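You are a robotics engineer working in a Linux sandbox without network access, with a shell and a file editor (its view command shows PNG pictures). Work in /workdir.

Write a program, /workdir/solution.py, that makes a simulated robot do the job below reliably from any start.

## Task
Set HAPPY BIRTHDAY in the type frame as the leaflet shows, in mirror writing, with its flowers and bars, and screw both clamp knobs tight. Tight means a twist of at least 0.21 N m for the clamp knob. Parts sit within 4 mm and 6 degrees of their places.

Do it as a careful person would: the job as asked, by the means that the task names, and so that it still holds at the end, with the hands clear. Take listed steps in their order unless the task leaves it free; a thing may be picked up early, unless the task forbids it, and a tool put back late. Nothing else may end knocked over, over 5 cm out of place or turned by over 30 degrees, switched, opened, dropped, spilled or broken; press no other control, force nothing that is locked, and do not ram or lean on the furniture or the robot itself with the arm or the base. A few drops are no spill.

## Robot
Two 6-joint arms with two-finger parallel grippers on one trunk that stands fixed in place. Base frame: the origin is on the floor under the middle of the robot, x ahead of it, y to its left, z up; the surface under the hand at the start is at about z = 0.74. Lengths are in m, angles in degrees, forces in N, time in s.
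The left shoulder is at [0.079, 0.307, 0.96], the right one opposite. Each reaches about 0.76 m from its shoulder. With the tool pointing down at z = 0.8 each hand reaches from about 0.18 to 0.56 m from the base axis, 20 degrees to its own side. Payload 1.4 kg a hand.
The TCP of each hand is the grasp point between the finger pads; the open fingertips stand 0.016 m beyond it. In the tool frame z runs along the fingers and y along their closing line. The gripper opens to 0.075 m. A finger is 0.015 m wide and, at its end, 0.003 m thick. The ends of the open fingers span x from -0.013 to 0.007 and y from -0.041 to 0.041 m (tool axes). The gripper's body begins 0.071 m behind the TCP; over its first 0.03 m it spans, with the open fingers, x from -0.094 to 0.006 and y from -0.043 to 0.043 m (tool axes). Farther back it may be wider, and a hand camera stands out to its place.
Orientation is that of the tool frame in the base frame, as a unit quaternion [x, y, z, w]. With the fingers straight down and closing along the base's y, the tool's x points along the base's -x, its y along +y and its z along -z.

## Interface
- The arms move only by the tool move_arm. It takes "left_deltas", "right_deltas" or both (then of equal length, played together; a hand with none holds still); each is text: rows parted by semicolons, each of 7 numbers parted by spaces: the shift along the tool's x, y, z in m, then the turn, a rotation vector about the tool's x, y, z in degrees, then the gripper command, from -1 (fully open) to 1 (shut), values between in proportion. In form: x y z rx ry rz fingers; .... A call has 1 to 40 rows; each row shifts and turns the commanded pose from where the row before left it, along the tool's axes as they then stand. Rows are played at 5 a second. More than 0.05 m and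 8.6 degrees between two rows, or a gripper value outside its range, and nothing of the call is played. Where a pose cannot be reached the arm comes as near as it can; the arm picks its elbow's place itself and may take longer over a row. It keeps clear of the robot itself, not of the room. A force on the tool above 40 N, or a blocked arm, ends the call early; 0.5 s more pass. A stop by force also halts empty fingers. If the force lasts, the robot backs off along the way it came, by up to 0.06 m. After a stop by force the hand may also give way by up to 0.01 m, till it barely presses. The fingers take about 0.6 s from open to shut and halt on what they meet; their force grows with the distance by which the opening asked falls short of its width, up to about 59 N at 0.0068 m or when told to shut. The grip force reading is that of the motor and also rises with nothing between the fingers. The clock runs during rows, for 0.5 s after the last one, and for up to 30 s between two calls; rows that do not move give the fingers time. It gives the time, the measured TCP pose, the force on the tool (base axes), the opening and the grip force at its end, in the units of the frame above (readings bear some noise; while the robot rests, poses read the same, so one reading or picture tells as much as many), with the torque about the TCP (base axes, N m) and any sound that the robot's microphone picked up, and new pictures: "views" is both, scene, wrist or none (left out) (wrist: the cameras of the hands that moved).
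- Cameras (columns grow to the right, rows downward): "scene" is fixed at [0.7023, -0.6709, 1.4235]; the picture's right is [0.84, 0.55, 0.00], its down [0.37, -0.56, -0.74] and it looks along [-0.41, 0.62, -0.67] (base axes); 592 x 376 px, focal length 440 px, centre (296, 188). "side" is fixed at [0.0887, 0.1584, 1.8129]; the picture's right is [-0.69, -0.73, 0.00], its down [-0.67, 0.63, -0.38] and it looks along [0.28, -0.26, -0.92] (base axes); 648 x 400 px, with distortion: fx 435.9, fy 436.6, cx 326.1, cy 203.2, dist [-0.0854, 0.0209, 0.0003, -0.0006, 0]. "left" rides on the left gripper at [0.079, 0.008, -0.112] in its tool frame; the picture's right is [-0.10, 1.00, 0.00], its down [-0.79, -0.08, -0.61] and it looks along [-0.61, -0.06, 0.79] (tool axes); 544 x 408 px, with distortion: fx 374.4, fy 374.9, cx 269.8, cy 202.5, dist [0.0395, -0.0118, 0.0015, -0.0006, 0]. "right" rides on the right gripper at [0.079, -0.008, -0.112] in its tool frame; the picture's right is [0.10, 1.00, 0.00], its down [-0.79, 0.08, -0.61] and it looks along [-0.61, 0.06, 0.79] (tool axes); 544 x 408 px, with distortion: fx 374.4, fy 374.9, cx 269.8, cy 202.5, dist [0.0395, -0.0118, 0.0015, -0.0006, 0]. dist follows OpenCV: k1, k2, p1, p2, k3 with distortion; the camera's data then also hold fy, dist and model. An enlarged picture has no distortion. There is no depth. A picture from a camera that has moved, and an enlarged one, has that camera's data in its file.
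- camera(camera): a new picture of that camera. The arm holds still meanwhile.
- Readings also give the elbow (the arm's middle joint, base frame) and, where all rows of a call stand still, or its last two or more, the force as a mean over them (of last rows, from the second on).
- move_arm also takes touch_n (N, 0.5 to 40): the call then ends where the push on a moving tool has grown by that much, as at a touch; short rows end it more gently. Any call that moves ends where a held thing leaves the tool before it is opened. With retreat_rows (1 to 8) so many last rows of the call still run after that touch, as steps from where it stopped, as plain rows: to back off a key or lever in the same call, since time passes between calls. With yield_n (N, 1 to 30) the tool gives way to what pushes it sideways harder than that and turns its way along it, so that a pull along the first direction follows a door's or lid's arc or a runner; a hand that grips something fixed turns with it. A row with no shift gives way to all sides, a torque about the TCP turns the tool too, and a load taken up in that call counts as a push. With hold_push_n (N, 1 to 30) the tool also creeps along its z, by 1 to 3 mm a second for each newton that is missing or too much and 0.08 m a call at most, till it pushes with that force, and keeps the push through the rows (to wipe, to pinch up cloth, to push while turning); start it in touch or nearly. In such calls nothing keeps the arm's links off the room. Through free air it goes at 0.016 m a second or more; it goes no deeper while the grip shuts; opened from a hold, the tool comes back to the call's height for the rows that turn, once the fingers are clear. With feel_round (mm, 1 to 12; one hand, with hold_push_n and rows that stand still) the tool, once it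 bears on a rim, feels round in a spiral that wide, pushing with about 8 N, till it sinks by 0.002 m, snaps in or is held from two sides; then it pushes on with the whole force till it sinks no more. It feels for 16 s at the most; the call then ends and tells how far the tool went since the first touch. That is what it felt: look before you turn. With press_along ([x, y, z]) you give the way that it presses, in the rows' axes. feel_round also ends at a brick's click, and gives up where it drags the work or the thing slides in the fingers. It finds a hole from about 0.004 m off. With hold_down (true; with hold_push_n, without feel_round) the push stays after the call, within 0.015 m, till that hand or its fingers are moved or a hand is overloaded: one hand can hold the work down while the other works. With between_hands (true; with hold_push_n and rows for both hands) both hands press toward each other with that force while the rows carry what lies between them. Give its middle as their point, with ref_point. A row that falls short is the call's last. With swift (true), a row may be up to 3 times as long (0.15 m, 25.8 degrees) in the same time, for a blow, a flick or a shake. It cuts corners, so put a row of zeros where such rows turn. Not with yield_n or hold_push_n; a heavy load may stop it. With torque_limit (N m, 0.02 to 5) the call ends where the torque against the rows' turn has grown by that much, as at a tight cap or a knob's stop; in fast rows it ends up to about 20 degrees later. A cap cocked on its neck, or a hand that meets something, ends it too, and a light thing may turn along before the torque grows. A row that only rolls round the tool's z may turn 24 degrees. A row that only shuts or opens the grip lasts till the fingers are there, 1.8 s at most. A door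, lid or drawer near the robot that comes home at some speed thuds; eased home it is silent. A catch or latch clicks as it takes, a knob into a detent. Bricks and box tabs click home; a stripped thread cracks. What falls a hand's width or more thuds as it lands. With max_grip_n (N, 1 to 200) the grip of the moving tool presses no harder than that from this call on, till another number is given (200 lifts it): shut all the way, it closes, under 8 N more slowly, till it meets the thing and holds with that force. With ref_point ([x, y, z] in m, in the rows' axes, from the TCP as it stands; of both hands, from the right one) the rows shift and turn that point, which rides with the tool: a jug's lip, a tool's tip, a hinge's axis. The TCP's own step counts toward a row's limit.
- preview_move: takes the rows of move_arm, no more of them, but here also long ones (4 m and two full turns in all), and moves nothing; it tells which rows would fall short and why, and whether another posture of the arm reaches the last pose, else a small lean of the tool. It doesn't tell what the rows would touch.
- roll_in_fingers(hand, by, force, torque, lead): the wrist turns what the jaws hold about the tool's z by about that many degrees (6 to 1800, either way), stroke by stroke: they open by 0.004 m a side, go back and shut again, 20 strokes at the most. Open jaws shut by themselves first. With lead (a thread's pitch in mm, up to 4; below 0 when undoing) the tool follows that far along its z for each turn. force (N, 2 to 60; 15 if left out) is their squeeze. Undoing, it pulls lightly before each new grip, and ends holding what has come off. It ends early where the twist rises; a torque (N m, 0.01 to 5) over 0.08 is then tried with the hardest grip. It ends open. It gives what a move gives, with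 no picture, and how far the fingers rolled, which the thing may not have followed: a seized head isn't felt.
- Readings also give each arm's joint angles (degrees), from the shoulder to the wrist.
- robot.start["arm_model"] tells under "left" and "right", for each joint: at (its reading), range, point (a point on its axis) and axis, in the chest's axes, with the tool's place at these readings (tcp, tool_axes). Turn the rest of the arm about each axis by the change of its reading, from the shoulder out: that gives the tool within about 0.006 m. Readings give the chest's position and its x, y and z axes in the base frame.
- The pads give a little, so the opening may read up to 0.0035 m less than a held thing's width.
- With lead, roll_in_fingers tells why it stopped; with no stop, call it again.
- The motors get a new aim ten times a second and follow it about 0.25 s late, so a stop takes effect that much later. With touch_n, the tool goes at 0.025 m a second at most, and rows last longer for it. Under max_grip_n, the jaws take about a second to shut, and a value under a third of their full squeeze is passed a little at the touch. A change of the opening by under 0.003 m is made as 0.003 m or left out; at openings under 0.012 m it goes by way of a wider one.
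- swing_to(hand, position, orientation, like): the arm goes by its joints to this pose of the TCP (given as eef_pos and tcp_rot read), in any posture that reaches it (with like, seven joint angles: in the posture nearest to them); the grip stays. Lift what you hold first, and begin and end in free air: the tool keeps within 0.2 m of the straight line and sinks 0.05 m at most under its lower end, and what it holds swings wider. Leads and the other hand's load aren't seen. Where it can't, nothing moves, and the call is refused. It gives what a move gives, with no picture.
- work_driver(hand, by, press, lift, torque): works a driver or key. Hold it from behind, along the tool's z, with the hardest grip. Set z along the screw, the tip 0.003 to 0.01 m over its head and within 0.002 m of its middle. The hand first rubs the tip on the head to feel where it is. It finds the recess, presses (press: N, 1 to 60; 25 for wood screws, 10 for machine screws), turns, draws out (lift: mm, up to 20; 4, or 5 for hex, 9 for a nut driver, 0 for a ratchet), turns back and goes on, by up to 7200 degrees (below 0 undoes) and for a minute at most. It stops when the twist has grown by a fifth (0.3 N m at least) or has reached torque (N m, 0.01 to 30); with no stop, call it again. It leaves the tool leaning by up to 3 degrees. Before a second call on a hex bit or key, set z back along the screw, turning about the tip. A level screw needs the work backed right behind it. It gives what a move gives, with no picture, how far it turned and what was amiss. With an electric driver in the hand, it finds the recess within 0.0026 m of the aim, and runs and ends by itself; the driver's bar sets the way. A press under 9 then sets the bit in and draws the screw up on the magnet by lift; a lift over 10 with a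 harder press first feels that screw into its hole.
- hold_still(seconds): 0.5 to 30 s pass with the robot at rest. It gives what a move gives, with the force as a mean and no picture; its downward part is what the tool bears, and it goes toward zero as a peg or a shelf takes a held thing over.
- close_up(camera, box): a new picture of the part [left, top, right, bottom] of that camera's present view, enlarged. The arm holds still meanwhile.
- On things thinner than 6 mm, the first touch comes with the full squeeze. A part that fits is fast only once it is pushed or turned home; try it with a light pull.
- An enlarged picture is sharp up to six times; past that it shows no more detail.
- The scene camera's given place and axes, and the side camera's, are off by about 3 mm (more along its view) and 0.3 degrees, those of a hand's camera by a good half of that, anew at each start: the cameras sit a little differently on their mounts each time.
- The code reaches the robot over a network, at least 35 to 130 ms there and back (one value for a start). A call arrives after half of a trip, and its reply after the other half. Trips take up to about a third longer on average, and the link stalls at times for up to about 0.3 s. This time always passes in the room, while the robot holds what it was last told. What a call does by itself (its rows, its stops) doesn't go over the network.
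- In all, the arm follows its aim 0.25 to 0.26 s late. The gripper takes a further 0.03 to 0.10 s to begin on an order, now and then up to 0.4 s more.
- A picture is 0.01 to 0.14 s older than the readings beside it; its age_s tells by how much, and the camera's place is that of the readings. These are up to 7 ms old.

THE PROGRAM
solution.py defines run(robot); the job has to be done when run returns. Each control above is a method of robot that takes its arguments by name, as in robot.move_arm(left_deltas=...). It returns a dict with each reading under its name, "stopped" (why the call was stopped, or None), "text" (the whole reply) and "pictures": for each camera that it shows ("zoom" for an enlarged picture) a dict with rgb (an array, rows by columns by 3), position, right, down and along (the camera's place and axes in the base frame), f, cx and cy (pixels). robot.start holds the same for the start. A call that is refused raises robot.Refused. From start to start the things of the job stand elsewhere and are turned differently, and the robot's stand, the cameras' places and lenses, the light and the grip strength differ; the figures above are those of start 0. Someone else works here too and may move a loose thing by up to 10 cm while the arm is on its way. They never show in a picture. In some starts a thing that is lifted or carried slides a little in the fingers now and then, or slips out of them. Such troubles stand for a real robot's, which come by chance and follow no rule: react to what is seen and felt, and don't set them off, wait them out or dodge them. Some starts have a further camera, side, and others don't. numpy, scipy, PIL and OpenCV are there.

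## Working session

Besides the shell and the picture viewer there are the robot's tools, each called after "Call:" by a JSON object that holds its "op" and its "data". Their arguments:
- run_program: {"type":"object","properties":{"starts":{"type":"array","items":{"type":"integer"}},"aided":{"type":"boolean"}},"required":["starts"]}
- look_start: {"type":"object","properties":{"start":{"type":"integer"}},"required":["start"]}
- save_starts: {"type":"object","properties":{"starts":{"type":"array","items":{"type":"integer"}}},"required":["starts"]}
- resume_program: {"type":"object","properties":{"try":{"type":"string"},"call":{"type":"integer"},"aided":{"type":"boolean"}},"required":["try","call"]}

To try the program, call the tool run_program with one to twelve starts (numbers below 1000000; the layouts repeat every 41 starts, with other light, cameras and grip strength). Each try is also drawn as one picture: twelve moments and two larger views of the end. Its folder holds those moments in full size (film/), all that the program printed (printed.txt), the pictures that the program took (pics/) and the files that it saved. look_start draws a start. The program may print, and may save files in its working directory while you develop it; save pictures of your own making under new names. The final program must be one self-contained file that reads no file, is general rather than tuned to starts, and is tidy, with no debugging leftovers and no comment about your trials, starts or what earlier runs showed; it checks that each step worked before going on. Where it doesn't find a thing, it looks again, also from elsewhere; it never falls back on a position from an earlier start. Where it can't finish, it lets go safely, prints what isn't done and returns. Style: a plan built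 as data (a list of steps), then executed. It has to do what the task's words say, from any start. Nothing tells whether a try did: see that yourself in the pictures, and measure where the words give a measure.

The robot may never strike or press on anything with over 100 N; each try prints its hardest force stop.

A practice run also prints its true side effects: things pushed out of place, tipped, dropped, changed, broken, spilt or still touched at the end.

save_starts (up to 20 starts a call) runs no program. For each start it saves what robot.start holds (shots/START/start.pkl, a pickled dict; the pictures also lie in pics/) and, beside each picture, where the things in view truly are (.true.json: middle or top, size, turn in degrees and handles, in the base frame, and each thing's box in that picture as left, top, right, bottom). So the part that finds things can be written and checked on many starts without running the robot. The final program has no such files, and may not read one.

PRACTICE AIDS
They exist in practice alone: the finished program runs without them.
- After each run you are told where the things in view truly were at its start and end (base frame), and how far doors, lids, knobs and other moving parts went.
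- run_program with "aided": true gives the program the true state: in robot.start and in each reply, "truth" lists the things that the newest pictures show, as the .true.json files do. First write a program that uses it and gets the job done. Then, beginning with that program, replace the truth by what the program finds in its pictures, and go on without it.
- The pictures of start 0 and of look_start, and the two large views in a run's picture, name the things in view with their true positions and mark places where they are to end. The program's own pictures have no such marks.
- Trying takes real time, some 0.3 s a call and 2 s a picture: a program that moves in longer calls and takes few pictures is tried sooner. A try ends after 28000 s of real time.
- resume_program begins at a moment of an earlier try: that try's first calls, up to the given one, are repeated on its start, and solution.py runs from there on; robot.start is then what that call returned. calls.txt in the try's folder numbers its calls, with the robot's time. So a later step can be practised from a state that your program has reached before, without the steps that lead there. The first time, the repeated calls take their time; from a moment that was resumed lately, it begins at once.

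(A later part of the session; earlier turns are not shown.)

```bash
cd /workdir; cat src/c_vision.py
```

```text
# ---------------------------------------------------------------- pictures

class View:
    """A picture without distortion. T is the camera's pose; free marks the pixels that show the room."""

    def __init__(self, picture, hand):
        self.hand, self.rgb, self.f = hand, picture['rgb'], picture['f']
        self.centre = np.array([picture['cx'], picture['cy']]) - 0.5
        self.size = self.rgb.shape[1::-1]
        self.free = np.ones(self.rgb.shape[:2], np.uint8)
        if picture.get('dist') is not None:
            square = np.array([[self.f, 0, self.centre[0]], [0, self.f, self.centre[1]], [0, 0, 1]])
            lens = square.copy()
            lens[1, 1] = picture['fy']
            maps = cv2.initUndistortRectifyMap(lens, np.array(picture['dist'], float), None, square, self.size, cv2.CV_32FC1)
            self.rgb = cv2.remap(self.rgb, *maps, cv2.INTER_CUBIC, borderMode=cv2.BORDER_REPLICATE)
            self.free = cv2.remap(self.free, *maps, cv2.INTER_NEAREST)
        self.T = self.colour = self.tone = self.things = None

    @property
    def eye(self):
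        return self.T[:3, 3]

    def balance(self, grey):
        """Express the colours in terms of the table's."""
        self.colour = cv2.GaussianBlur(self.rgb.astype(np.float32), (0, 0), 0.7) / np.float32(grey)
        self.tone = cv2.transform(self.colour, np.float32([[1, 0, -1], [1 / 3, 1 / 3, 1 / 3]]))

    def pixels(self, points):
        c = apply(inv(self.T), points)
        return self.centre + self.f * c[..., :2] / np.maximum(c[..., 2:], 1e-3)

    def on_plane(self, pixels, z):
        rays = np.c_[(pixels - self.centre) / self.f, np.ones(len(pixels))] @ self.T[:3, :3].T
        return self.eye + rays * ((z - self.eye[2]) / np.minimum(rays[:, 2], -1e-3))[:, None]

    @staticmethod
    def sample(image, pixels):
        n = pixels.size // 2
        maps = np.resize(np.clip(pixels, -9, 3e4).astype(np.float32), (n // 256 + 1, 256, 2))
        return cv2.remap(image, maps, None, cv2.INTER_LINEAR).reshape(maps.size // 2, -1)[:n].reshape(pixels.shape[:-1] + image.shape[2:])

    def shows(self, points):
        return self.sample(self.free, self.pixels(points)) > 0

    def detail(self, points):
        """Pixels to the millimetre on a level surface at these points, in the worse direction."""
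        sight = self.eye - points
        return self.f * MM * sight[..., 2] / (sight ** 2).sum(-1)

    def cover(self, corners):
        cv2.fillConvexPoly(self.free, cv2.convexHull(np.clip(self.pixels(corners), -1e4, 1e4).astype(np.int32)), 0)

    def from_above(self, z, step, least_detail):
        """The plane at height z as a map (rows along x): its points, their colours, and where it is seen."""
        coarse = grid(*[np.arange(a, b, 0.01) for a, b in WORK_AREA.T], [z])
        coarse = coarse[self.shows(coarse) & (self.detail(coarse) > least_detail)]
        if len(coarse) < 4:
            return None
        xs, ys = [np.arange(a - 0.02, b + 0.02, step) for a, b in zip(coarse.min(0)[:2], coarse.max(0))]
        points = grid(xs, ys, [z]).reshape(len(xs), len(ys), 3)
        pixels = self.pixels(points)
        blur = 0.4 * step / MM * np.median(self.detail(coarse))
        return points, self.sample(cv2.GaussianBlur(self.colour, (0, 0), blur), pixels), self.sample(self.free, pixels) > 0


@dataclass
class Fit:
    """A pose found from edges. For a small nudge d its cost is d.info.d - 2 pull.d.

    shown is the share of the edges that lay in view, and share that of these which were found;
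    telling is the same for the edges that tell most: a block's letter, or those across a bar.
    """
    T: np.ndarray
    info: np.ndarray
    pull: np.ndarray
    shown: float
    share: float
    telling: float
    count: int


LEGIBLE = np.sin(35 * DEG)


def seen_edges(view, shape, T, others):
    """The shape's edge points that the view shows (points, strides, outward directions, looks), and their share."""
    E, eye = shape.edges, apply(inv(T), view.eye)
    sight = unit(eye - E[:, :3])
    a, b = (sight * E[:, 6:9]).sum(1), (sight * E[:, 9:12]).sum(1)
    near = np.minimum(a, b)
    look = np.where(near <= 0, E[:, 12], np.where(near > 0.15, E[:, 13], NONE))
    look[(look == INK) & (unit(eye - shape.middle)[2] < LEGIBLE)] = NONE
    keep = np.flatnonzero((np.maximum(a, b) > 0) & (look != NONE))
    keep = keep[~shape.solids.hide(E[keep, :3], eye, -0.2 * MM)]
    points = apply(T, E[keep, :3])
    shown = view.shows(points) & ~others.hide(points, view.eye, 1.5 * MM)
    keep = keep[shown]
    return E[keep, :3], E[keep, 3:6], E[keep, 6:9] + E[keep, 9:12], look[keep], shown.mean()


def edge_profiles(view, edges, T, reach):
    """Edge strength across each edge point, the edges' normals, and pixels moved for a nudge of T."""
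    R = T[:3, :3]
    arms, strides, outward, look = edges[0] @ R.T, edges[1] @ R.T, edges[2] @ R.T, edges[3][:, None]
    points = arms + T[:3, 3]
    at = view.pixels(points)
    along = view.pixels(points + strides / 2) - view.pixels(points - strides / 2)
    normal = unit(along[:, ::-1] * [1, -1] + 1e-9)
    normal *= np.where(((view.pixels(points + 1e-4 * outward) - at) * normal).sum(1) < 0, -1, 1)[:, None]
    lanes = at[:, None] + np.array([-.3, -.1, .1, .3])[:, None] * along[:, None]
    spots = lanes[:, :, None] + np.arange(-reach - 1, reach + 2)[:, None] * normal[:, None, None]
    tone, free = view.sample(view.tone, spots).mean(1), view.sample(view.free, spots).min(1)
    warm, light = np.moveaxis(tone[:, 2:] - tone[:, :-2], -1, 0)
    strength = np.where(look == WARM, -3 * warm, np.where(look == INK, light, np.hypot(light, 2 * warm)))
    strength = np.maximum(strength, 0) / np.maximum(tone[..., 1].mean(1, keepdims=True), 0.15) * free[:, 2:] * free[:, :-2]
    c = apply(inv(view.T), points)
    rate = (view.f / c[:, 2:] * np.c_[normal, -(normal * c[:, :2]).sum(1) / c[:, 2]]) @ view.T[:3, :3].T
    return strength, normal, np.c_[rate, np.cross(arms, rate)]


def nearest_peaks(strength, expected, width):
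    reach = strength.shape[1] // 2
    a, b, c = strength[:, :-2], strength[:, 1:-1], strength[:, 2:]
    places = np.arange(1 - reach, reach) + 0.5 * (a - c) / np.minimum(a - 2 * b + c, -1e-6)
    trust = ((b >= c) & (b > a) & (a > 0) & (c > 0)) * b / (b + 0.12) * np.exp(-0.5 * ((places - expected[:, None]) / width) ** 2)
    best = np.arange(len(strength)), trust.argmax(1)
    return np.where(trust[best] > 0, places[best], 0), trust[best]


def fit_edges(view, shape, T, doubt, play, others):
    """Slide a shape onto the picture's edges from T, whose covariance is doubt, seeking as far as play."""
    stiffness, moved = np.linalg.inv(doubt), np.zeros(6)
    first = int(np.clip(2 + play * view.f / np.linalg.norm(apply(T, shape.middle) - view.eye), 5, 24))
    for reach, widths in ((first, (first / 4 + 1, 3, 2)), (6, (2, 1.5)), (4, (1.5, 1.2))):
        edges = seen_edges(view, shape, T, others)
        if len(edges[0]) < 12:
            return None
        strength, normal, J = edge_profiles(view, edges, T, reach)
        expected = np.zeros(len(J))
        if not moved.any():
            slides = grid(*[np.arange(1 - reach, reach)] * 2)
            slides = slides[np.hypot(*slides.T) < reach]
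            hits = (strength / (strength + 0.12))[np.arange(len(J)), np.rint(slides @ normal.T).astype(int) + reach]
            expected = normal @ slides[(hits.mean(1) - 0.05 * (slides ** 2).sum(1) / reach ** 2).argmax()]
        for width in widths:
            found, trust = nearest_peaks(strength, expected, width)
            info = J.T @ (J * trust[:, None]) / 2
            d = np.linalg.solve(info + stiffness, J.T @ (trust * found) / 2 - stiffness @ moved)
            expected = J @ d
        T, moved = nudge(T, d), moved + d
    good = (trust > 0.2) & (abs(found - expected) < 1.2)
    ink = edges[3] == INK
    share = min(part.mean() for part in (good, good[ink], good[~ink]) if len(part) >= 12)
    telling = good[ink if shape.letter else abs(unit(edges[1])[:, 0]) < 0.5]
    return Fit(T, info, J.T @ (trust * (found - expected)) / 2, edges[4], share, telling.sum() / max(len(telling), 20), good.sum())


# ---------------------------------------------------------------- finding things in a picture

CELL, PATCH, TURNS = 1.25 * MM, 32, 36


def glyph_templates():
    """For each letter and turn: the ink's pattern and the block's top, as flat pictures."""
    patterns, tops = [], []
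    for kind, k in itertools.product(WIDTH, range(TURNS)):
        R, pair = rot(2 * np.pi * k / TURNS * Z)[:2, :2], []
        for loops in (glyph(kind), [rectangle(WIDTH[kind], DEPTH)]):
            fine = np.zeros((4 * PATCH, 4 * PATCH), np.float32)
            cv2.fillPoly(fine, [np.rint((p @ R.T)[:, ::-1] / CELL * 4 + 2 * PATCH - 0.5).astype(np.int32) for p in loops], 1)
            pair.append(cv2.GaussianBlur(cv2.resize(fine, (PATCH, PATCH), interpolation=cv2.INTER_AREA), (0, 0), 0.5).ravel())
        ink, top = pair
        pattern = top * ((ink * top).sum() / top.sum() - ink)
        patterns.append(pattern / np.sqrt((pattern ** 2 / np.maximum(top, 1e-6)).sum()))
        tops.append(top)
    return np.array(patterns).T, np.array(tops).T


PATTERNS, TOPS = glyph_templates()


def summits(image, level, apart):
    best = cv2.dilate(image, np.ones((apart, apart), np.uint8))
    cells = np.argwhere((image == best) & (image > level))
    return cells[np.argsort(-image[tuple(cells.T)])][:40]


def tints(colour):
    """Brightness, and how much of the colour is redness and yellowness."""
    red, green, blue = np.moveaxis(colour, -1, 0)
    light = (red + green + blue) / 3
    return light, (red - green) / (light + 0.1), (green - blue) / (light + 0.1)


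def find_small_things(view, wanted):
    """Guesses at blocks and knobs: for each spot, a list of (score, kind, pose), best first."""
    above = view.from_above(TABLE + WOOD + 1.5 * MM, CELL, 0.45)
    if above is None:
        return []
    points, colour, seen = above
    light, red, yellow = tints(colour)
    ink = cv2.GaussianBlur(np.clip(np.minimum(red - yellow, red), 0, 0.25) * seen * (light < 1.1), (0, 0), 5)
    brass = cv2.GaussianBlur(np.clip(yellow - 0.3, 0, 0.3) * seen, (0, 0), 6)
    guesses = []
    for cell in summits(brass, 0.12, 21):
        x, y, _ = view.on_plane(view.pixels(points[tuple(cell)][None]), TABLE + 0.6 * KNOB_TOP)[0]
        if wanted(points[tuple(cell)]):
            guesses.append([(0.75, 'knob', flat(x, y, 0))])
    slack = 5
    padded = np.pad(np.log(colour[..., 1] + 0.1), PATCH // 2 + slack, 'edge')
    for i, j in summits(ink, 0.03, 13):
        if not wanted(points[i, j]):
            continue
        window = padded[i:i + PATCH + 2 * slack, j:j + PATCH + 2 * slack]
        patches = np.lib.stride_tricks.sliding_window_view(window, (PATCH, PATCH)).reshape(-1, PATCH ** 2)
        scatter = patches ** 2 @ TOPS - (patches @ TOPS) ** 2 / TOPS.sum(0)
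        scores = (patches @ PATTERNS / np.sqrt(scatter + 0.01 * TOPS.sum(0))).T.reshape(len(WIDTH), TURNS, 2 * slack + 1, -1)
        options = []
        for kind, table in zip(WIDTH, scores):
            k, a, b = np.unravel_index(table.argmax(), table.shape)
            x, y = points[i, j, :2] + (np.array([a, b]) - slack - 0.5) * CELL
            options.append((table.max(), kind, flat(x, y, 2 * np.pi * k / TURNS)))
        guesses.append(sorted(options, key=lambda option: -option[0])[:3])
    return sorted(guesses, key=lambda options: -options[0][0])


def find_rectangles(view, z, outlines, turns, warm, wanted):
    """Poses at which rectangles of these sizes about one centre best match the edges at height z."""
    step = 2 * MM
    above = view.from_above(TABLE + z, step, 0.4)
    if above is None:
        return []
    points, colour, seen = above
    light, red, yellow = tints(colour)
    image = 2 * red if warm else np.dstack([np.log(light + 0.1), 2 * (red + yellow)])
    seen = cv2.erode((seen & wanted(points.reshape(-1, 3)).reshape(seen.shape)).astype(np.uint8), np.ones((3, 3)))
    slopes = [(cv2.Sobel(image, -1, 1 - axis, axis, scale=0.25).T * seen.T).T for axis in (1, 0)]
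    n, peaks = int(np.hypot(*seen.shape)), []
    for yaw in turns:
        R = rot(yaw * Z)[:2, :2]
        origin = np.array(seen.shape) / 2 - R @ [n / 2, n / 2]
        warp = np.c_[R[::-1, ::-1], origin[::-1]]
        score = 0
        for axis in (0, 1):
            across = cv2.warpAffine(slopes[0] * np.float32(R[0, axis]) + slopes[1] * np.float32(R[1, axis]), warp, (n, n),
                                    flags=cv2.INTER_LINEAR | cv2.WARP_INVERSE_MAP)
            across = cv2.blur(across, (7, 1) if axis == 0 else (1, 7))
            for size, sign in itertools.product(outlines, (-1, 1)):
                edge = np.maximum(sign * across, 0) if warm else np.hypot(across[..., 0], across[..., 1])
                span = round(size[1 - axis] / step) | 1
                side = cv2.blur(edge / (edge + 0.1), (span, 1) if axis == 0 else (1, span))
                score = score + np.roll(np.sqrt(size[1 - axis] * (side + 1e-3)), sign * round(size[axis] / 2 / step), axis)
        for cell in summits(score.astype(np.float32), 0.6 * score.max(), 25)[:6]:
            peaks.append((score[tuple(cell)], flat(*(points[0, 0, :2] + (R @ cell + origin) * step), yaw)))
    kept = []
    for _, T in sorted(peaks, key=lambda peak: -peak[0]):
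        if len(kept) < 8 and all(np.linalg.norm(T[:3, 3] - K[:3, 3]) > 0.02 for K in kept):
            kept.append(T)
    return kept


def find_leaflet(view, frame):
    """The match and pose of the leaflet's foot, sought behind the frame by its pattern of drawings."""
    spots = grid(np.arange(8, 420, 14), np.arange(36, 297, 14))
    shade = np.zeros(len(spots))
    panels = [(18 + 100 * c, 52 + 88 * r, 102 + 100 * c, 114 + 88 * r, 0.5) for r, c in itertools.product(range(3), range(4))][:9]
    for left, top, right, bottom, dark in panels + [(15, 44, 104, 107, 1), (132, 212, 237, 288, 1), (290, 218, 373, 286, 1)]:
        shade[((spots > (left, top)) & (spots < (right, bottom))).all(1)] = dark
    up = LEAFLET[1] - spots[:, 1] * MM
    sheet = np.c_[up * np.sin(LEAFLET_LEAN), LEAFLET[0] / 2 - spots[:, 0] * MM, 0.006 + up * np.cos(LEAFLET_LEAN)]
    light = cv2.GaussianBlur(view.tone[..., 1], (0, 0), 5 * MM * view.f / np.linalg.norm(view.eye - frame[:3, 3]))
    best = (0.0, flat(frame[0, 3] + 0.22, frame[1, 3], 0))
    for scale in (1, 0.25):
        centre = best[1]
        slides = grid(np.arange(-8, 9) * 0.01 * scale, np.arange(-12, 13) * 0.012 * scale, [0])
        for yaw in np.arange(-6, 7) * 2.5 * DEG * scale:
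            T = nudge(centre, np.r_[0, 0, 0, yaw * Z])
            pixels = view.pixels(apply(T, sheet) + slides[:, None])
            seen = view.sample(view.free, pixels).astype(np.float32)
            a, b = [seen * (v - ((seen * v).sum(1) / (seen.sum(1) + 1))[:, None]) for v in (view.sample(light, pixels), -shade)]
            match = (a * b).sum(1) / np.sqrt((a * a).sum(1) * (b * b).sum(1) + 1e-6) * seen.mean(1) ** 0.3
            if match.max() > best[0]:
                best = (match.max(), shift(slides[match.argmax()]) @ T)
    return best


# ---------------------------------------------------------------- finding a thing that lies anyhow

BARE, IRON, STEEL, MAPLE, INKED, CHERRY, BRASS = range(7)
MATERIAL = {'frame': IRON, 'clamp': STEEL, 'bar': CHERRY, 'knob': BRASS, **dict.fromkeys(WIDTH, MAPLE)}
# For each material: the means and scatters of its log brightness, redness and yellowness.
COLOURS = np.float32([[0, 0, 0, .22, .012, .015], [-.55, .03, -.03, .45, .02, .035], [-.1, .04, 0, .35, .025, .05],
                      [-.35, .18, .2, .35, .035, .045], [-1, .28, 0, .3, .06, .055], [-.65, .41, .21, .3, .06, .045],
                      [-.65, .31, .54, .45, .08, .1]])


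def sketch(view, kind, T):
    """The materials that a thing at T shows: a patch of the picture, and the slices where it lies."""
    shape = SHAPES[kind]
    groups = shape.hulls + shape.letter
    pixels = np.clip(view.pixels(apply(T, np.vstack(groups))), -3e3, 3e3)
    low, high = [np.clip(p, 0, view.size).astype(int) for p in (pixels.min(0), pixels.max(0) + 2)]
    patch = np.zeros((high - low)[::-1], np.uint8)
    groups = np.split(np.rint(4 * (pixels - low)).astype(np.int32), np.cumsum([len(g) for g in groups])[:-1])
    n, half = len(shape.hulls), len(shape.letter) // 2
    layers = [([cv2.convexHull(g)], MATERIAL[kind]) for g in groups[:n]] + [(groups[n:n + half], INKED), (groups[n + half:], INKED)]
    for loops, material in layers[::1 if (view.eye - T[:3, 3]) @ T[:3, 2] > WOOD else -1]:
        if loops and patch.size:
            cv2.fillPoly(patch, loops, material, shift=2)
    return patch, (slice(low[1], high[1]), slice(low[0], high[0]))


class Witness:
    """A view, and for each pixel and material, how much better that explains its colour than the known things do."""

    def __init__(self, view, things, easel):
        self.view, self.room = view, Solids.join(thing.solids for thing in things)
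        light, red, yellow = tints(view.colour)
        misfit = (((np.dstack([np.log(light + 0.05), red, yellow])[:, :, None] - COLOURS[:, :3]) / COLOURS[:, 3:]) ** 2).sum(-1)
        odds = (1 + misfit / 5) ** -4 / COLOURS[:, 3:].prod(1)
        self.chance = odds / odds.sum(-1, keepdims=True)
        expected = np.zeros(light.shape, np.uint8)
        for thing in sorted(things, key=lambda t: (t.kind != 'frame', -np.linalg.norm(t.middle - view.eye))):
            patch, where = sketch(view, thing.kind, thing.T)
            expected[where] = np.where(patch > 0, patch, expected[where])
        self.expected = expected[..., None] == np.arange(len(COLOURS))
        self.easel = easel

    def signs(self, kind, points):
        """How much of the picture round each point has the thing's colours with nothing known to account for them; nan if unseen."""
        view, materials = self.view, [MATERIAL[kind]] + [INKED] * (kind in WIDTH)
        near = cv2.dilate(self.expected[..., materials].astype(np.uint8), np.ones((5, 5))).reshape(*view.free.shape, -1)
        odd = cv2.GaussianBlur((self.chance[..., materials] * (1 - near)).sum(-1) * view.free, (0, 0), 5 * MM * view.f / (view.eye[2] - TABLE))
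        shown = view.shows(points) & (view.detail(points) > 0.5) & ~self.easel.hide(points, view.eye, 0.012)
        return np.where(shown, view.sample(odd, view.pixels(points)), np.nan)

    def gains(self, centre, radius):
        """What each material would gain at each pixel, per unit of area, for a thing of this size about centre."""
        view = self.view
        pixels = grid(*[np.arange(0, n, 2) for n in view.size[::-1]])[:, ::-1]
        points = view.on_plane(pixels, centre[2] + 4 * MM)
        clear = np.linalg.norm(points - centre, axis=1) < 2 * radius + 0.04
        clear[clear] = ~self.room.hide(points[clear], view.eye, -MM) & ~self.easel.hide(points[clear], view.eye, 0)
        clear = cv2.resize(clear.reshape(-1, view.size[0] // 2).astype(np.uint8), view.size) * view.free
        gains = (self.chance - (self.chance * self.expected).sum(-1, keepdims=True)) * clear[..., None] * (np.arange(len(COLOURS)) != BARE)
        return cv2.GaussianBlur(np.float32(gains * (np.linalg.norm(view.eye - centre) / view.f) ** 2), (0, 0), 0.8)


def climb(score, T, middle, steps):
    """Nudge a pose about its middle by ever smaller steps while that raises its score."""
    best = score(T)
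    for size in (1, 0.5, 0.25, 0.12):
        before = -np.inf
        while best > before:
            before = best
            for step in [*steps, *-steps]:
                trial = nudge(T @ shift(middle), size * step) @ shift(-middle)
                best, T = max((best, T), (score(trial), trial), key=lambda entry: entry[0])
    return best, T


def find_pose(witnesses, kind, centre, floor):
    """The pose near centre that best explains the views, and whether the thing lies flat on the floor in it."""
    shape, room = SHAPES[kind], witnesses[-1].room
    room = Solids(body for body in room.bodies if (body @ [*centre, 1]).max() < 2 * shape.radius + 0.02)
    gains, rim = [w.gains(centre, shape.radius) for w in witnesses], np.vstack([shape.edges[::5, :3], shape.middle])

    def score(T):
        points = apply(T, rim)
        sunk = max(0, -room.gap(points).min() - MM, TABLE - points[:, 2].min())
        patches = [(gain, *sketch(w.view, kind, T)) for w, gain in zip(witnesses, gains)]
        return np.mean([np.take_along_axis(gain[where], patch[..., None], 2).sum() for gain, patch, where in patches]) - 3 * sunk ** 2

    def steps(T, axes):
        along = [[*T[:3, 0] * 0.02, 0, 0, 0]] * int(shape.radius > 0.05)
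        return np.vstack([np.diag(spread(4, min(14, 6 * MM / shape.radius / DEG)))[axes], *along])

    def best_of(poses, n):
        return sorted(poses, key=score, reverse=True)[:n]

    yaws = np.arange(0, 360, 8 if shape.radius > 0.05 else 20) * DEG
    starts = [T for _, R in attitudes(kind) for T in best_of([flat(*centre[:2], yaw, floor) @ lying(kind, R) for yaw in yaws], 3)]
    flats = sorted((climb(score, T, shape.middle, steps(T, [0, 1, 5])) for T in starts), key=lambda entry: -entry[0])
    starts = best_of([pose(R, centre - R @ shape.middle) for R in Rotation.random(600, random_state=0).as_matrix()], 8)
    frees = [climb(score, T, shape.middle, steps(T, range(6))) for T in starts + [T for _, T in flats[:3]]]
    T = max(frees, key=lambda entry: entry[0])[1]
    starts = best_of([T @ shift(shape.middle) @ pose(R) @ shift(-shape.middle) for R in Rotation.create_group('O').as_matrix()], 5)
    free, T = max((climb(score, T, shape.middle, steps(T, range(6))) for T in starts), key=lambda entry: entry[0])
    find_pose.note = [round(s * 1e6) for s, _ in flats[:6]], round(free * 1e6)
    return (flats[0][1], True) if flats[0][0] > 0.93 * free else (T, False)
```

```bash
cd /workdir; cat src/d_world.py
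```

```text
# ---------------------------------------------------------------- what is where

MOUNT, ZERO, FLEX, LASH, LENS, LOCAL = range(6)
ARM_DOUBT = np.array([spread(3, 1), np.array([1.5, 1.5, 2, 2.5, 2.5, 3]) * DEG, np.array([0, .06, .06, .3, .3, .3]) * DEG,
                      np.full(6, 0.05 * DEG), spread(1.7, 0.2), np.full(6, 0.08 * DEG)])
PLAY = np.array([0.17, 0.05, 0.04, 0.09, 0.1, 0.07]) * DEG
LYING_FLAT = np.r_[20 * MM, 20 * MM, 0.15 * MM, 0.15 * DEG, 0.15 * DEG, 30 * DEG]
ROWS = ('*HAPPY*', 'BIRTHDAY')
STOCK = Counter(''.join(ROWS), bar=2, clamp=1, knob=2)
LEAST_SHARE = {'frame': 0.45, 'clamp': 0.55, 'bar': 0.65, 'knob': 0.5, **dict.fromkeys(WIDTH, 0.6)}
WEIGHT = {'bar': 0.3, 'knob': 0.5, 'clamp': 1.5}
GATE, TABLE_FRONT = 35, 0.235


@dataclass(eq=False)
class Thing:
    kind: str
    T: np.ndarray
    merit: float = 0.0
    missed: int = 0
    placed: bool = False
    place: np.ndarray = None
    failures: tuple = ()

    @property
    def sure(self):
        return self.placed or (self.merit > LEAST_SHARE[self.kind] + 0.08 and not self.missed)

    def distrust(self, tool):
        """A cost for coming at the thing with the hand turned as it was when that failed before."""
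        return sum(5 * np.exp(-(rotvec(tool[:3, :3].T @ failed) ** 2).sum() / (20 * DEG) ** 2) for failed in self.failures[1:])

    @property
    def shape(self):
        return SHAPES[self.kind]

    @property
    def middle(self):
        return apply(self.T, self.shape.middle)

    @property
    def solids(self):
        return self.shape.solids.at(self.T)


def likenesses(kind, T, near):
    """Of the poses in which a thing at T looks the same, the one most like near."""
    if kind == 'knob':
        return T @ turn(heading(inv(T) @ near) * Z)
    return T @ turn(np.pi * Z) if kind in TWO_WAYS and T[:3, 0] @ near[:3, 0] < 0 else T


def convincing(kind, fit, least_shown, hemmed_in=False):
    """Whether a fit shows the thing. Among other wood, a block shows little but its letter."""
    return (fit is not None and (fit.share > LEAST_SHARE[kind] or (hemmed_in and kind in WIDTH and fit.telling > 0.72))
            and fit.shown > least_shown and fit.count >= 15)


class World:
    """A Kalman filter over the poses of the things and the errors of the arms and their cameras."""

    def __init__(self):
        self.cov, self.slots, self.errors = np.zeros((0, 0)), {}, {}
        self.things, self.frame, self.easel, self.grey, self.joints = [], None, Solids([]), {}, {}
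        self.frame_guess, self.found_at, self.held = None, [], dict.fromkeys(SIDE)
        for hand in SIDE:
            self.errors[hand] = np.zeros((6, 6))
            self.errors[hand][LASH] = PLAY
            self.renew(hand, ARM_DOUBT.ravel())

    def renew(self, key, doubt):
        """Forget how sure the filter was about key."""
        if key not in self.slots:
            self.slots[key] = len(self.cov) + np.arange(len(doubt))
            self.cov = np.pad(self.cov, (0, len(doubt)))
        i = self.slots[key]
        self.cov[i], self.cov[:, i] = 0, 0
        self.cov[i, i] = doubt ** 2

    def add(self, thing, doubt=LYING_FLAT):
        if thing not in self.things:
            self.things.append(thing)
        self.renew(thing, doubt)
        return thing

    def remove(self, thing):
        if thing not in self.things:
            return
        self.things.remove(thing)
        gone = self.slots.pop(thing)
        self.cov = np.delete(np.delete(self.cov, gone, 0), gone, 1)
        self.slots = {key: i - 6 * (i[0] > gone[0]) for key, i in self.slots.items()}

    def loosen(self, thing, mm, degrees):
        i = self.slots[thing][[0, 1, 5]]
        self.cov[i, i] += np.array([mm * MM, mm * MM, degrees * DEG]) ** 2

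    def loose(self, kind):
        return [thing for thing in self.things if thing.kind == kind and thing.sure and not thing.placed]

    def lacking(self):
        return STOCK - Counter(thing.kind for thing in [*self.things, *self.held.values()] if thing and thing.sure)

    def in_frame(self, T):
        return inv(self.frame.T) @ T

    def load(self, hand):
        return WEIGHT.get(self.held[hand].kind, 0.1) if self.held[hand] else 0.0

    def solids(self, without=(), near=None, within=0.0):
        return Solids.join([self.easel] + [thing.solids for thing in self.things if thing not in without and (
            near is None or np.linalg.norm(thing.T[:2, 3] - near[:2]) < within + thing.shape.radius)])

    @property
    def cruise(self):
        """The height at which the hand and its load pass over everything on the table."""
        return max([TABLE + STUD_TOP] + [apply(thing.T, thing.shape.corners)[:, 2].max() for thing in self.things]) + 14 * MM

    def floor(self, p):
        inside = self.frame is not None and (abs(apply(inv(self.frame.T), p)[:2]) < INSIDE).all()
        return TABLE + BED * inside

    # The arms as they truly stand.

    def note_joints(self, hand, q, lash):
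        if hand in self.joints:
            moved = abs(q - self.joints[hand][0])
            keep = np.exp(-moved.max() / (15 * DEG)) * np.where(moved > 0.15 * DEG, 0.85, 0.99)
            i = self.slots[hand].reshape(6, 6)[LOCAL]
            self.errors[hand][LOCAL] *= keep
            self.cov[i] *= keep[:, None]
            self.cov[:, i] *= keep
            self.cov[i, i] += ARM_DOUBT[LOCAL] ** 2 * (1 - keep ** 2)
        self.joints[hand] = q, lash

    def mount(self, hand):
        return nudge(shift(shoulder(hand)), self.errors[hand][MOUNT]) @ shift(-shoulder(hand))

    def bends(self, hand, q, lash):
        e = self.errors[hand]
        return e[ZERO] + e[FLEX] * weight_torques(hand, q, self.load(hand)) - e[LASH] * lash + e[LOCAL]

    def angles(self, hand):
        q, lash = self.joints[hand]
        return q + self.bends(hand, q, lash)

    def tool(self, hand):
        return self.mount(hand) @ fk(hand, self.angles(hand))

    def angles_for(self, hand, T):
        return ik(hand, inv(self.mount(hand)) @ T)

    def strain(self, hand, T):
        q = self.angles_for(hand, T)
        read = q - self.errors[hand][ZERO]
        gap = stand_gap(fk(hand, read))
        cost = strain(read) + (np.maximum(0, 0.025 - gap) / 0.007) ** 2
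        return np.where((q[..., 2] > BEND + 12 * DEG) & (gap > 0.004), cost, np.inf)

    def lens(self, hand):
        return nudge(HAND_CAMERA[hand], self.errors[hand][LENS])

    def aim(self, view):
        """Give the view its camera's pose; return how that pose depends on the filter's state."""
        hand = view.hand
        tool, (q, lash) = self.tool(hand), self.joints[hand]
        view.T = tool @ self.lens(hand)
        J = carry(view.eye - tool[:3, 3]) @ jacobian(hand, self.angles(hand))
        return np.hstack([carry(view.eye - shoulder(hand)), J, J * weight_torques(hand, q, self.load(hand)), -J * lash,
                          np.kron(np.eye(2), tool[:3, :3]), J])

    # Learning from pictures.

    def relation(self, view, thing):
        """State indices, their effect on the pose in which the view sees the thing, and that pose's covariance."""
        J = self.aim(view)
        J = np.hstack([np.eye(6), -carry(thing.T[:3, 3] - view.eye) @ J])
        i = np.r_[self.slots[thing], self.slots[view.hand]]
        return i, J, J @ self.cov[np.ix_(i, i)] @ J.T

    def absorb(self, view, thing, fit):
        """Take a fit in, unless it disagrees with what is known."""
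        i, J, S = self.relation(view, thing)
        sight, rough = thing.middle - view.eye, {'knob': 3, 'clamp': 2}.get(thing.kind, 1)
        noise = np.diag(spread(0.15 * rough, 0.15 * rough * MM / thing.shape.radius / DEG) ** 2)
        noise[:3, :3] += np.outer(sight, sight) * (0.15 * rough * MM / thing.shape.radius) ** 2
        r = offset(thing.T, likenesses(thing.kind, fit.T, thing.T))
        r = r + np.linalg.solve(fit.info + np.diag(spread(100, 60) ** -2), fit.pull)
        gain = np.linalg.solve(np.eye(6) + fit.info @ (S + noise), fit.info)
        if r @ gain @ r > GATE:
            return False
        cross = self.cov[:, i] @ J.T
        step = cross @ gain @ r
        self.cov -= cross @ ((gain + gain.T) / 2) @ cross.T
        for key, slot in self.slots.items():
            if isinstance(key, Thing):
                key.T = nudge(key.T, step[slot])
            else:
                self.errors[key] += step[slot].reshape(self.errors[key].shape)
        self.aim(view)
        thing.missed = 0
        if thing.kind not in WIDTH or unit(view.eye - thing.middle)[2] > LEGIBLE:
            thing.merit = max(thing.merit, fit.share * fit.shown * min(1, 0.4 + 0.6 * view.detail(thing.middle)))
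        return True

    def balance(self, view):
        """Balance a view's colours on the bare table."""
        pixels = grid(*[np.linspace(4, n - 5, 40) for n in view.size])
        points = view.on_plane(pixels, TABLE)
        bare = ((points[:, :2] > (0.28, -0.5)) & (points[:, :2] < (0.7, 0.5))).all(1) & (view.sample(view.free, pixels) > 0)
        bare[bare] = ~self.solids().hide(points[bare], view.eye, 5 * MM)
        if bare.sum() > 60 or view.hand not in self.grey:
            self.grey[view.hand] = np.median(view.sample(view.rgb, pixels[bare] if bare.any() else pixels), 0) + 1.0
        view.balance(self.grey[view.hand])

    def around(self, T, kind, without):
        return self.solids(without, T[:3, 3], SHAPES[kind].radius + 0.06)

    def track(self, view, thing, most_play):
        """Fit a known thing near where it is expected; return whether it was there."""
        far = view.detail(thing.middle) < 0.4 and np.linalg.norm(thing.middle - view.eye) > 0.23
        if far or view.shows(apply(thing.T, thing.shape.edges[:, :3])).sum() < 30:
            return False
        S = self.relation(view, thing)[2]
        play = 2.5 * np.sqrt(S.diagonal()[:3].max() + S[5, 5] * thing.shape.radius ** 2)
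        if play > most_play:
            return False
        fit = fit_edges(view, thing.shape, thing.T, 2 * S + np.diag(spread(0.4, 0.3 * MM / thing.shape.radius / DEG) ** 2), play,
                        self.around(thing.T, thing.kind, [thing]))
        least_shown = (0.25 if play < 5 * MM else 0.5) * (0.4 if thing.shape.radius > 0.05 else 1)
        return convincing(thing.kind, fit, least_shown, thing.placed) and self.absorb(view, thing, fit)

    def fit_freely(self, view, thing):
        """The pose in which the view shows a thing if it need not lie flat; None if it is not there."""
        tilt = min(10 * DEG, 4 * MM / thing.shape.radius)
        doubt = self.relation(view, thing)[2] + np.diag(np.r_[2 * MM, 2 * MM, 4 * MM, tilt, tilt, tilt / 2] ** 2)
        fit = fit_edges(view, thing.shape, thing.T, doubt, 8 * MM, self.around(thing.T, thing.kind, [thing]))
        return fit.T if convincing(thing.kind, fit, 0.3, thing.placed) else None

    def fit_guess(self, view, kind, T, aimed, rivals):
        """Fit a guess that was made for the table's height, with the camera thought to be at aimed."""
        top = SHAPES[kind].corners[:, 2].max()
        T = view.T @ inv(aimed) @ T
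        pixel = view.pixels(apply(T, top * Z)[None])
        floor = self.floor(view.on_plane(pixel, TABLE + BED + top)[0])
        T = flat(*view.on_plane(pixel, floor + top)[0, :2], heading(T), floor)
        play = 4 * MM if kind in WIDTH else 9 * MM
        probe = self.add(Thing(kind, T), np.r_[play / 2, play / 2, LYING_FLAT[2:5], 4 * DEG])
        S = self.relation(view, probe)[2]
        self.remove(probe)
        fit = fit_edges(view, SHAPES[kind], T, S + np.diag(spread(0.5, 0.5) ** 2), play, self.around(T, kind, rivals))
        if fit is not None and kind in LONG:
            fit.share = min(fit.share, fit.telling + 0.1)
        return fit

    def take_guess(self, view, options, aimed, seen, only_known):
        """Fit the best of these (score, kind, pose) guesses at one spot, and match it with a known thing or add it."""
        spot = (view.T @ inv(aimed) @ options[0][2])[:3, 3]
        rivals = [t for t in self.things if t is not self.frame and np.linalg.norm(t.T[:2, 3] - spot[:2]) < 0.018]
        if any(t in seen for t in rivals):
            return
        fits = [(score, kind, self.fit_guess(view, kind, T, aimed, rivals)) for score, kind, T in options
                if score > max(0.66, options[0][0] - 0.1)]
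        fits = [(score + fit.share, kind, fit) for score, kind, fit in fits if convincing(kind, fit, 0.85 if kind in WIDTH else 0.5 if kind in LONG else 0.7)]
        if not fits:
            return
        _, kind, fit = max(fits, key=lambda entry: entry[0])
        spot = fit.T[:3, 3]
        known = [t for t in self.things if t.kind == kind and t not in seen and np.linalg.norm(t.T[:3, 3] - spot) < 0.08]
        thing = next((t for t in sorted(known, key=lambda t: np.linalg.norm(t.T[:3, 3] - spot)) if self.absorb(view, t, fit)), None)
        if thing is None:
            if only_known or (kind in WIDTH and unit(view.eye - spot)[2] < LEGIBLE + 0.05):
                return
            if any(t.placed or (t.kind != kind and t.merit > fit.share and not t.missed) for t in rivals):
                return
            thing = self.add(Thing(kind, flat(*spot[:2], heading(fit.T), self.floor(spot))))
            if not self.absorb(view, thing, fit):
                return self.remove(thing)
            for rival in rivals:
                self.remove(rival)
        seen.add(thing)

    def find_bars(self, view, kind, seen):
        size, aimed = BAR if kind == 'bar' else CLAMP, view.T

        def wanted(points):
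            return ~self.easel.hide(points, view.eye, 0.01) & (self.frame.solids.gap(points - 0.01 * Z) > 0.002)

        for T in find_rectangles(view, 0.7 * size[2], [size[:2]], np.arange(0, 180, 3) * DEG, kind == 'bar', wanted):
            top = apply(T, grid(np.linspace(-0.07, 0.07, 15), [-0.003, 0.003], [0.7 * size[2]]))
            shown = top[view.shows(top) & ~self.easel.hide(top, view.eye, 0.01)]
            if len(shown) < 14 or Solids.join(t.solids for t in self.things if t in seen or t.placed).gap(top).min() < 0:
                continue
            _, red, yellow = tints(view.sample(view.colour, view.pixels(shown)))
            on_table = top[:, 0].min() > self.frame.T[0, 3] - TABLE_FRONT
            if on_table and np.mean(red > 0.2 if kind == 'bar' else (red < 0.2) & (yellow < 0.25)) > 0.8:
                self.take_guess(view, [(0.7, kind, T @ shift(x * MM * X)) for x in (0, -15, 15, -30, 30, -45, 45)], aimed, seen, False)

    def find_frame(self, view):
        """Seek the frame. Its parallel edges also fit a rail's width off, so it is taken only once it wins clearly."""
        def fits(guesses):
            found = [fit_edges(view, SHAPES['frame'], T, np.diag(spread(6, 2) ** 2), 7 * MM, Solids([])) for T in guesses]
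            return sorted((fit for fit in found if fit is not None and fit.shown > 0.45), key=lambda fit: -fit.share)

        outlines, turns = [2 * INSIDE, 2 * (INSIDE + RAIL)], np.arange(-15, 16, 2.5) * DEG
        found = fits(find_rectangles(view, RAIL_TOP, outlines, turns, False, lambda p: abs(p[:, 1]) < 0.4)[:3])
        found = found and fits(found[0].T @ shift(d * RAIL) for d in grid([-1, 0, 1], [-1, 0, 1], [0]))
        if found and found[0].share > 0.6:
            best = found[0]
            self.frame_guess = flat(*best.T[:2, 3], heading(best.T))
            rivals = [fit.share for fit in found if np.linalg.norm(offset(fit.T, best.T)[:2]) > RAIL / 2]
            if best.shown > 0.5 and best.share > 0.14 + max(rivals + [0.62]):
                self.frame = self.add(Thing('frame', self.frame_guess, placed=True))
                if not self.absorb(view, self.frame, best):
                    self.frame = self.remove(self.frame)

    def observe(self, view):
        """Learn from a balanced view; return the things that it showed."""
        seen = set()

        def track_all(most_play):
            for thing in sorted(self.things, key=lambda t: (t is not self.frame, -view.detail(t.middle))):
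                if thing not in seen and self.track(view, thing, most_play):
                    seen.add(thing)

        def wanted(point):
            known = Solids.join(t.solids for t in self.things if t in seen or t.placed)
            return not self.easel.hide(point[None], view.eye, 0.015)[0] and known.gap(point[None] - 0.008 * Z)[0] > 0.002

        track_all(10 * MM)
        for only_known in (True, False, False)[len(seen) > 1:]:
            aimed = view.T
            for options in find_small_things(view, wanted):
                self.take_guess(view, options, aimed, seen, only_known)
            track_all(25 * MM)
            if not only_known and np.linalg.norm(offset(aimed, view.T)[3:]) < DEG:
                break
        if self.frame is None:
            self.find_frame(view)
        else:
            self.weed(view, seen)
        return seen

    def weed(self, view, seen):
        """Note the things that are not where they were, seek the long ones anew, and forget what is not there."""
        for thing in [t for t in self.things if t not in seen and not t.placed]:
            top = apply(thing.T, thing.shape.corners[thing.shape.corners[:, 2] > 0.01] * [1.1, 1.1, 1])
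            clear = view.shows(top) & ~self.around(thing.T, thing.kind, [thing]).hide(top, view.eye, 0)
            thing.missed += bool(seen) and clear.mean() > 0.8 and view.detail(thing.middle) > 0.9
        for kind in LONG:
            if kind in self.lacking():
                self.find_bars(view, kind, seen)
        for thing in [t for t in self.things if t.missed > 1 or (not t.sure and STOCK[t.kind] and not self.lacking()[t.kind])]:
            self.remove(thing)

    def wood(self, view):
        """Points on the table where the view shows wood or brass."""
        above = view.from_above(TABLE, 5 * MM, 0.15)
        if above is None:
            return np.zeros((0, 3))
        points, colour, seen = above
        _, red, yellow = tints(colour)
        points = points[cv2.erode((seen & (red + yellow > 0.4) & (yellow > 0.15)).astype(np.uint8), np.ones((2, 2))) > 0]
        return points[~self.easel.hide(points, view.eye, 0.02)]

    def strays(self, sightings):
        """Of the wood seen from each eye, the points that no sure thing accounts for; and the places of the unsure things."""
        known = Solids.join(thing.solids for thing in self.things if thing.sure)
        return np.vstack([points[~known.hide(points, eye, 0.024 * (eye[2] - TABLE))] for eye, points in sightings]
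                         + [apply(t.T, t.shape.corners) for t in self.things if not t.sure and self.lacking()[t.kind]])
```

```bash
cd /workdir; cat src/e_arm.py
```

```text
# ---------------------------------------------------------------- moving an arm

FULL_OPENING = 0.075
# A joint that moves one way stays behind its aim by  way * (a + b |torque|) + c own weight's torque + d + e load's torque.
FRICTION = np.array([[.27, 0, 0, 0, 0], [.4, .1, -.03, 0, -.7], [.45, .06, 0, 0, -.7]] + [[.58, .13, 0, 0, -5]] * 3) * DEG
FRICTION_DOUBT = np.array([[.1, 0, 0, .03, 0], [.2, .04, .06, .1, .4], [.2, .05, .06, .1, .4]] + [[.2, .1, .15, .08, 3]] * 3) * DEG
SCATTER = np.array([0.12, 0.25, 0.28, 0.14, 0.14, 0.14]) * DEG
JOINT_SETS = np.array(list(itertools.product((False, True), repeat=6)))


class Trouble(Exception):
    """A step did not go as it should."""


def eased(n):
    """n rising shares of a way, slow at both ends."""
    pace = np.minimum(1, np.minimum(np.arange(n) + 1, n - np.arange(n) - 0.4) / 2.5)
    return np.cumsum(pace) / pace.sum()


class Arm:
    """One arm. Poses given to it are true poses; it makes up for the joints' errors, play and friction."""

    def __init__(self, robot, world, hand):
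        self.robot, self.world, self.hand = robot, world, hand
        self.friction = FRICTION.copy()
        self.friction_cov = np.array([np.diag(d ** 2) for d in FRICTION_DOUBT])
        self.opening, self.view = FULL_OPENING, None
        self.grasp = self.first_grasp = self.held_width = self.dropped = None
        self.grasp_share, self.command_known = 0.0, False
        self.q, self.lash = None, np.zeros(6)
        self.read(robot.start)
        self.command = fk(hand, self.q)

    @property
    def tool(self):
        return self.world.tool(self.hand)

    @property
    def held(self):
        return self.world.held[self.hand]

    def read(self, reply):
        q = np.array(reply[self.hand + '_joint angles'])[[0, 1, 3, 4, 5, 6]] * DEG
        J = jacobian(self.hand, q)[:3]
        miss = reply[self.hand + '_eef_pos'] - fk(self.hand, q)[:3, 3]
        q = q + J.T @ np.linalg.solve(J @ J.T + 0.02 * np.eye(3), miss)
        if self.q is not None:
            self.lash = np.clip(self.lash + (q - self.q) / PLAY, -1, 1)
        self.q, self.width, self.reply = q, reply[self.hand + '_grip_width'], reply
        self.world.note_joints(self.hand, q, self.lash)

    def drag_terms(self, q, way):
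        own, whole = [weight_torques(self.hand, q, load) for load in (0, self.world.load(self.hand))]
        return np.c_[way, way * abs(whole), own, np.ones(6), whole - own]

    def learn_friction(self, way):
        behind, all_terms = ik(self.hand, self.command) - self.q, self.drag_terms(self.q, way)
        if abs(way * (behind - (all_terms * self.friction).sum(1))).max() > 2 * DEG:
            self.command_known = False
        for j, terms in enumerate(all_terms if self.command_known else ()):
            self.friction_cov[j, 3, 3] += (0.15 * SCATTER[j]) ** 2
            miss, gain = behind[j] - terms @ self.friction[j], self.friction_cov[j] @ terms
            if way[j]:
                doubt = terms @ gain + SCATTER[j] ** 2 + miss ** 2 / 4
                self.friction[j] += gain * miss / doubt
                self.friction_cov[j] -= np.outer(gain, gain) / doubt

    def learn_drift(self, way):
        """With the elbow nearly straight, a millimetre's error in the commanded pose is a degree of the elbow: take it out."""
        aim = ik(self.hand, self.command)
        if way[2] and self.q[2] < BEND + 35 * DEG:
            miss = aim[2] - self.q[2] - (self.drag_terms(self.q, way) * self.friction)[2].sum()
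            self.command = fk(self.hand, aim - 0.7 * miss * np.array([0, -0.5, 1, -0.5, 0, 0]))

    def send(self, poses, rest=0, **options):
        """Play commanded poses as rows, then rest rows; a row that falls short is the last."""
        rows, fingers, before = [], 1 - 2 * self.opening / FULL_OPENING, self.command
        for T in poses:
            step = inv(before) @ T
            spin = rotvec(step[:3, :3])
            n = int(max(np.linalg.norm(step[:3, 3]) / 0.048, np.linalg.norm(spin) / (8.4 * DEG))) + 1
            rows += [[*(step[:3, 3] @ rot(spin * k / n) / n), *(spin / n / DEG), fingers] for k in range(n)]
            before = T
        rows += [[0, 0, 0, 0, 0, 0, fingers]] * rest
        self.command = before
        for k in range(0, len(rows), 40):
            text = ';'.join(' '.join(f'{v:.7f}' for v in row) for row in rows[k:k + 40])
            self.read(self.robot.move_arm(**{self.hand + '_deltas': text}, **options))
            if self.reply['stopped'] or 'out of reach' in self.reply['text']:
                self.command, self.command_known = fk(self.hand, self.q), False
                break
        reason = self.reply['stopped']
        if self.held and (self.width < self.held_width / 2 or 'left the tool' in (reason or '')):
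            self.dropped, self.world.held[self.hand] = self.held.kind, None
            raise Trouble(f'the {self.dropped} slipped from the fingers')
        if reason:
            raise Trouble(f'the {self.hand} arm was {reason}')

    def swing(self, q):
        """Go by the joints to these readings; afterwards the commanded pose is known exactly."""
        T = fk(self.hand, q)
        self.robot.swing_to(hand=self.hand, position=T[:3, 3].tolist(), orientation=Rotation.from_matrix(T[:3, :3]).as_quat().tolist(),
                            like=(np.insert(q, 2, 0) / DEG).tolist())
        self.command, self.command_known = T, True
        self.send([], rest=2)

    def follow(self, path, rest=2, touching=False, **options):
        """Lead the true joint angles through path, aiming ahead of each joint by its friction."""
        before, q, way, ways, aims = self.world.angles(self.hand), self.q, np.zeros(6), [], []
        start, roam = self.q, abs(np.array(path) - before).max(0)
        for angles in path:
            way = np.where((abs(angles - before) > 0.004 * DEG) & (roam > 0.06 * DEG), np.sign(angles - before), way)
            lash = np.where(way == 0, self.lash, way)
            q = angles - self.world.bends(self.hand, q + angles - before, lash)
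            if not aims:
                aims.append(start + (self.drag_terms(start, 0.8 * way) * self.friction).sum(1))
            aims.append(q + (self.drag_terms(q, way) * self.friction).sum(1))
            ways.append(way)
            before = angles
        lowest = np.maximum(LOW + DEG, [-9, -9, BEND + 8 * DEG, -9, -9, -9])
        self.send([fk(self.hand, np.clip(aim, lowest, HIGH - DEG)) for aim in aims], rest, **options)
        last = np.vstack([start, *path])[-4:]
        sure = (way * (self.q - start) > 0.3 * DEG) & (np.array(ways[-3:]) == way).all(0)
        self.lash = np.where(abs(last[-1] - last[0]) > 0.5 * DEG, way, self.lash) if len(path) > 3 else self.lash
        self.world.joints[self.hand] = self.q, self.lash
        if not touching:
            moved = np.sign(self.q - start) * (abs(self.q - start) > 0.3 * DEG)
            self.learn_drift(moved if len(path) < 3 else way * sure)
            self.learn_friction(way * sure)

    def glide(self, *goals, pace=10 * MM, **options):
        """Move the tool along straight lines through these poses."""
        T, path = self.tool, []
        for goal in goals:
            d = offset(T, goal)
            n = int(max(np.linalg.norm(d[:3]) / pace, np.linalg.norm(d[3:]) / (0.35 * DEG * pace / MM))) + 2
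            path += [self.world.angles_for(self.hand, nudge(T, d * share)) for share in eased(n)]
            T = goal
        self.follow(path, **options)

    def settle(self, goal, tolerance, point=np.zeros(3), tries=4, **options):
        """Trim the pose until the tool's point is within tolerance (a nudge) of where goal has it.

        Each joint that is moved brings its own scatter, so only the most useful ones are; one that sticks is urged harder.
        """
        urge = np.zeros(6)
        for attempt in range(tries + 1):
            T, angles = self.tool, self.world.angles(self.hand)
            miss = offset(T @ shift(point), goal @ shift(point)) / tolerance
            J = carry(T[:3, :3] @ point) @ jacobian(self.hand, angles) / tolerance[:, None]
            choices = []
            for used in JOINT_SETS:
                A = J * used
                step = np.linalg.solve(A.T @ A + np.eye(6) / (8 * DEG) ** 2, A.T @ miss)
                choices.append((((miss - A @ step) ** 2).sum() + 0.5 * ((A * SCATTER) ** 2).sum(), step))
            step = min(choices, key=lambda choice: choice[0])[1]
            if abs(miss).max() < 1 or attempt == tries or not step.any():
                return abs(miss).max()
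            urge *= urge * step > 0
            self.follow([angles + (step + urge) * share for share in ((0.6, 1) if abs(step).max() > DEG else (1,))], rest=1, **options)
            stuck = (self.world.angles(self.hand) - angles) * step < 0.3 * step ** 2
            urge = stuck * np.clip(urge + 0.7 * step, -0.8 * DEG, 0.8 * DEG)

    def bulk(self):
        """Points on the hand and on what it holds, in the tool's frame."""
        points = hand_points(self.opening, self.width)
        return np.vstack([points, apply(self.grasp, self.held.shape.corners)]) if self.held else points

    def route(self, q0, q1):
        """Joint angles from q0 to q1 that pass just over the things on the table; None if something is in the way."""
        mount, zero, points = self.world.mount(self.hand), self.world.errors[self.hand][ZERO], self.bulk()

        def gap(q):
            return min(self.world.easel.gap(apply(mount @ fk(self.hand, q), points)).min(), stand_gap(fk(self.hand, q - zero)))

        poses = mount @ fk(self.hand, np.linspace(q0, q1, 9))
        length = max(max(np.linalg.norm(d[:3]) / 0.045, np.linalg.norm(d[3:]) / (8 * DEG)) for d in map(offset, poses, poses[1:]))
        low, high = [apply(T, points)[:, 2].min() for T in (poses[0], poses[-1])]
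        margin = min(0.014, gap(q0) - 0.004, gap(q1) - 0.004)
        path = []
        for share in eased(int(8 * length) + 4):
            q = q0 + (q1 - q0) * share
            T = mount @ fk(self.hand, q)
            lift = low + (high - low) * share - apply(T, points)[:, 2].min()
            lifted = shift(lift * Z) @ T
            if lift > 0 or np.isfinite(self.world.strain(self.hand, lifted)):
                q = self.world.angles_for(self.hand, lifted)
            if gap(q) < margin:
                return None
            path.append(q)
        return path

    def rise(self):
        """Lift the hand till it is above everything on the table."""
        goal = self.above(self.tool)
        if (goal - self.tool)[2, 3] > 6 * MM:
            self.glide(goal, rest=1)
        self.resync()

    def resync(self):
        """In free air, make the commanded pose known again."""
        if not self.command_known and stand_gap(self.command) > 0.02:
            with suppress(self.robot.Refused):
                self.swing(self.q)

    def travel(self, goal):
        """Go through free air to a pose above the things, if need be drawing the hand in on the way."""
        self.rise()
        hand, base = self.hand, shoulder(self.hand) * [1, 1, 0]
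        q0, q1 = self.world.angles(hand), self.world.angles_for(hand, goal)
        azimuth = -SIDE[hand] * np.clip((q0[0] + q1[0]) / 2, -40 * DEG, 50 * DEG)
        middles = [np.r_[ik(hand, downward(base + rot(azimuth * Z) @ p, azimuth))[:5], (q0[5] + q1[5]) / 2] for p in ([.36, 0, .86], [.32, 0, 1])]
        drawn = [[self.world.angles_for(hand, shift(d * unit((base - T[:3, 3]) * [1, 1, 0])) @ T) for T in (self.tool, goal)] for d in (0.08, 0.16)]
        detours = [[]] + [[q] for q in [*middles, *drawn[0], *drawn[1]]] + [[a, q, b] for (a, b), q in itertools.product(drawn, middles)]
        for vias in detours:
            poses = [self.world.mount(hand) @ fk(hand, q) for q in vias]
            if all(np.isfinite(self.world.strain(hand, T)) and self.world.easel.gap(apply(T, self.bulk())).min() > 0.012 for T in poses):
                legs = [self.route(a, b) for a, b in zip([q0, *vias], [*vias, q1])]
                if None not in legs:
                    self.follow(sum(legs, []))
                    if np.linalg.norm(offset(self.tool, goal)[:3]) < 0.03:
                        return self.resync()
                    break
        raise Trouble(f'no free way for the {hand} arm')

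    def home(self):
        s = SIDE[self.hand]
        return downward([0.21, 0.45 * s, 0.98], 45 * DEG * s)

    @property
    def parked(self):
        return np.linalg.norm(offset(self.tool, self.home())[:3]) < 0.04

    def park(self):
        if not self.parked:
            self.travel(self.home())

    def above(self, T):
        """T, raised till the hand and its load are over everything on the table."""
        return raised(T, max(0, self.world.cruise - apply(T, self.bulk())[:, 2].min()))

    def blind_view(self):
        """What the camera could see past the shut fingers, for planning a look."""
        view = View(self.robot.start['pictures'][self.hand], self.hand)
        view.T = HAND_CAMERA[self.hand]
        view.cover(np.vstack([FINGER, FINGER * [1, -1, 1]]))
        view.cover(prism(rectangle(0.096, 0.14, (-0.042, 0)), -0.09, -0.056))
        return view

    def take(self, thing, grasp):
        self.world.held[self.hand], self.grasp, self.first_grasp, self.grasp_share, self.held_width = thing, grasp, grasp, 0.0, self.width

    def fingers(self, opening, **options):
        self.opening = float(np.clip(opening, 0, FULL_OPENING))
        if opening:
            self.world.held[self.hand] = None
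        self.send([], rest=1, **options)
```

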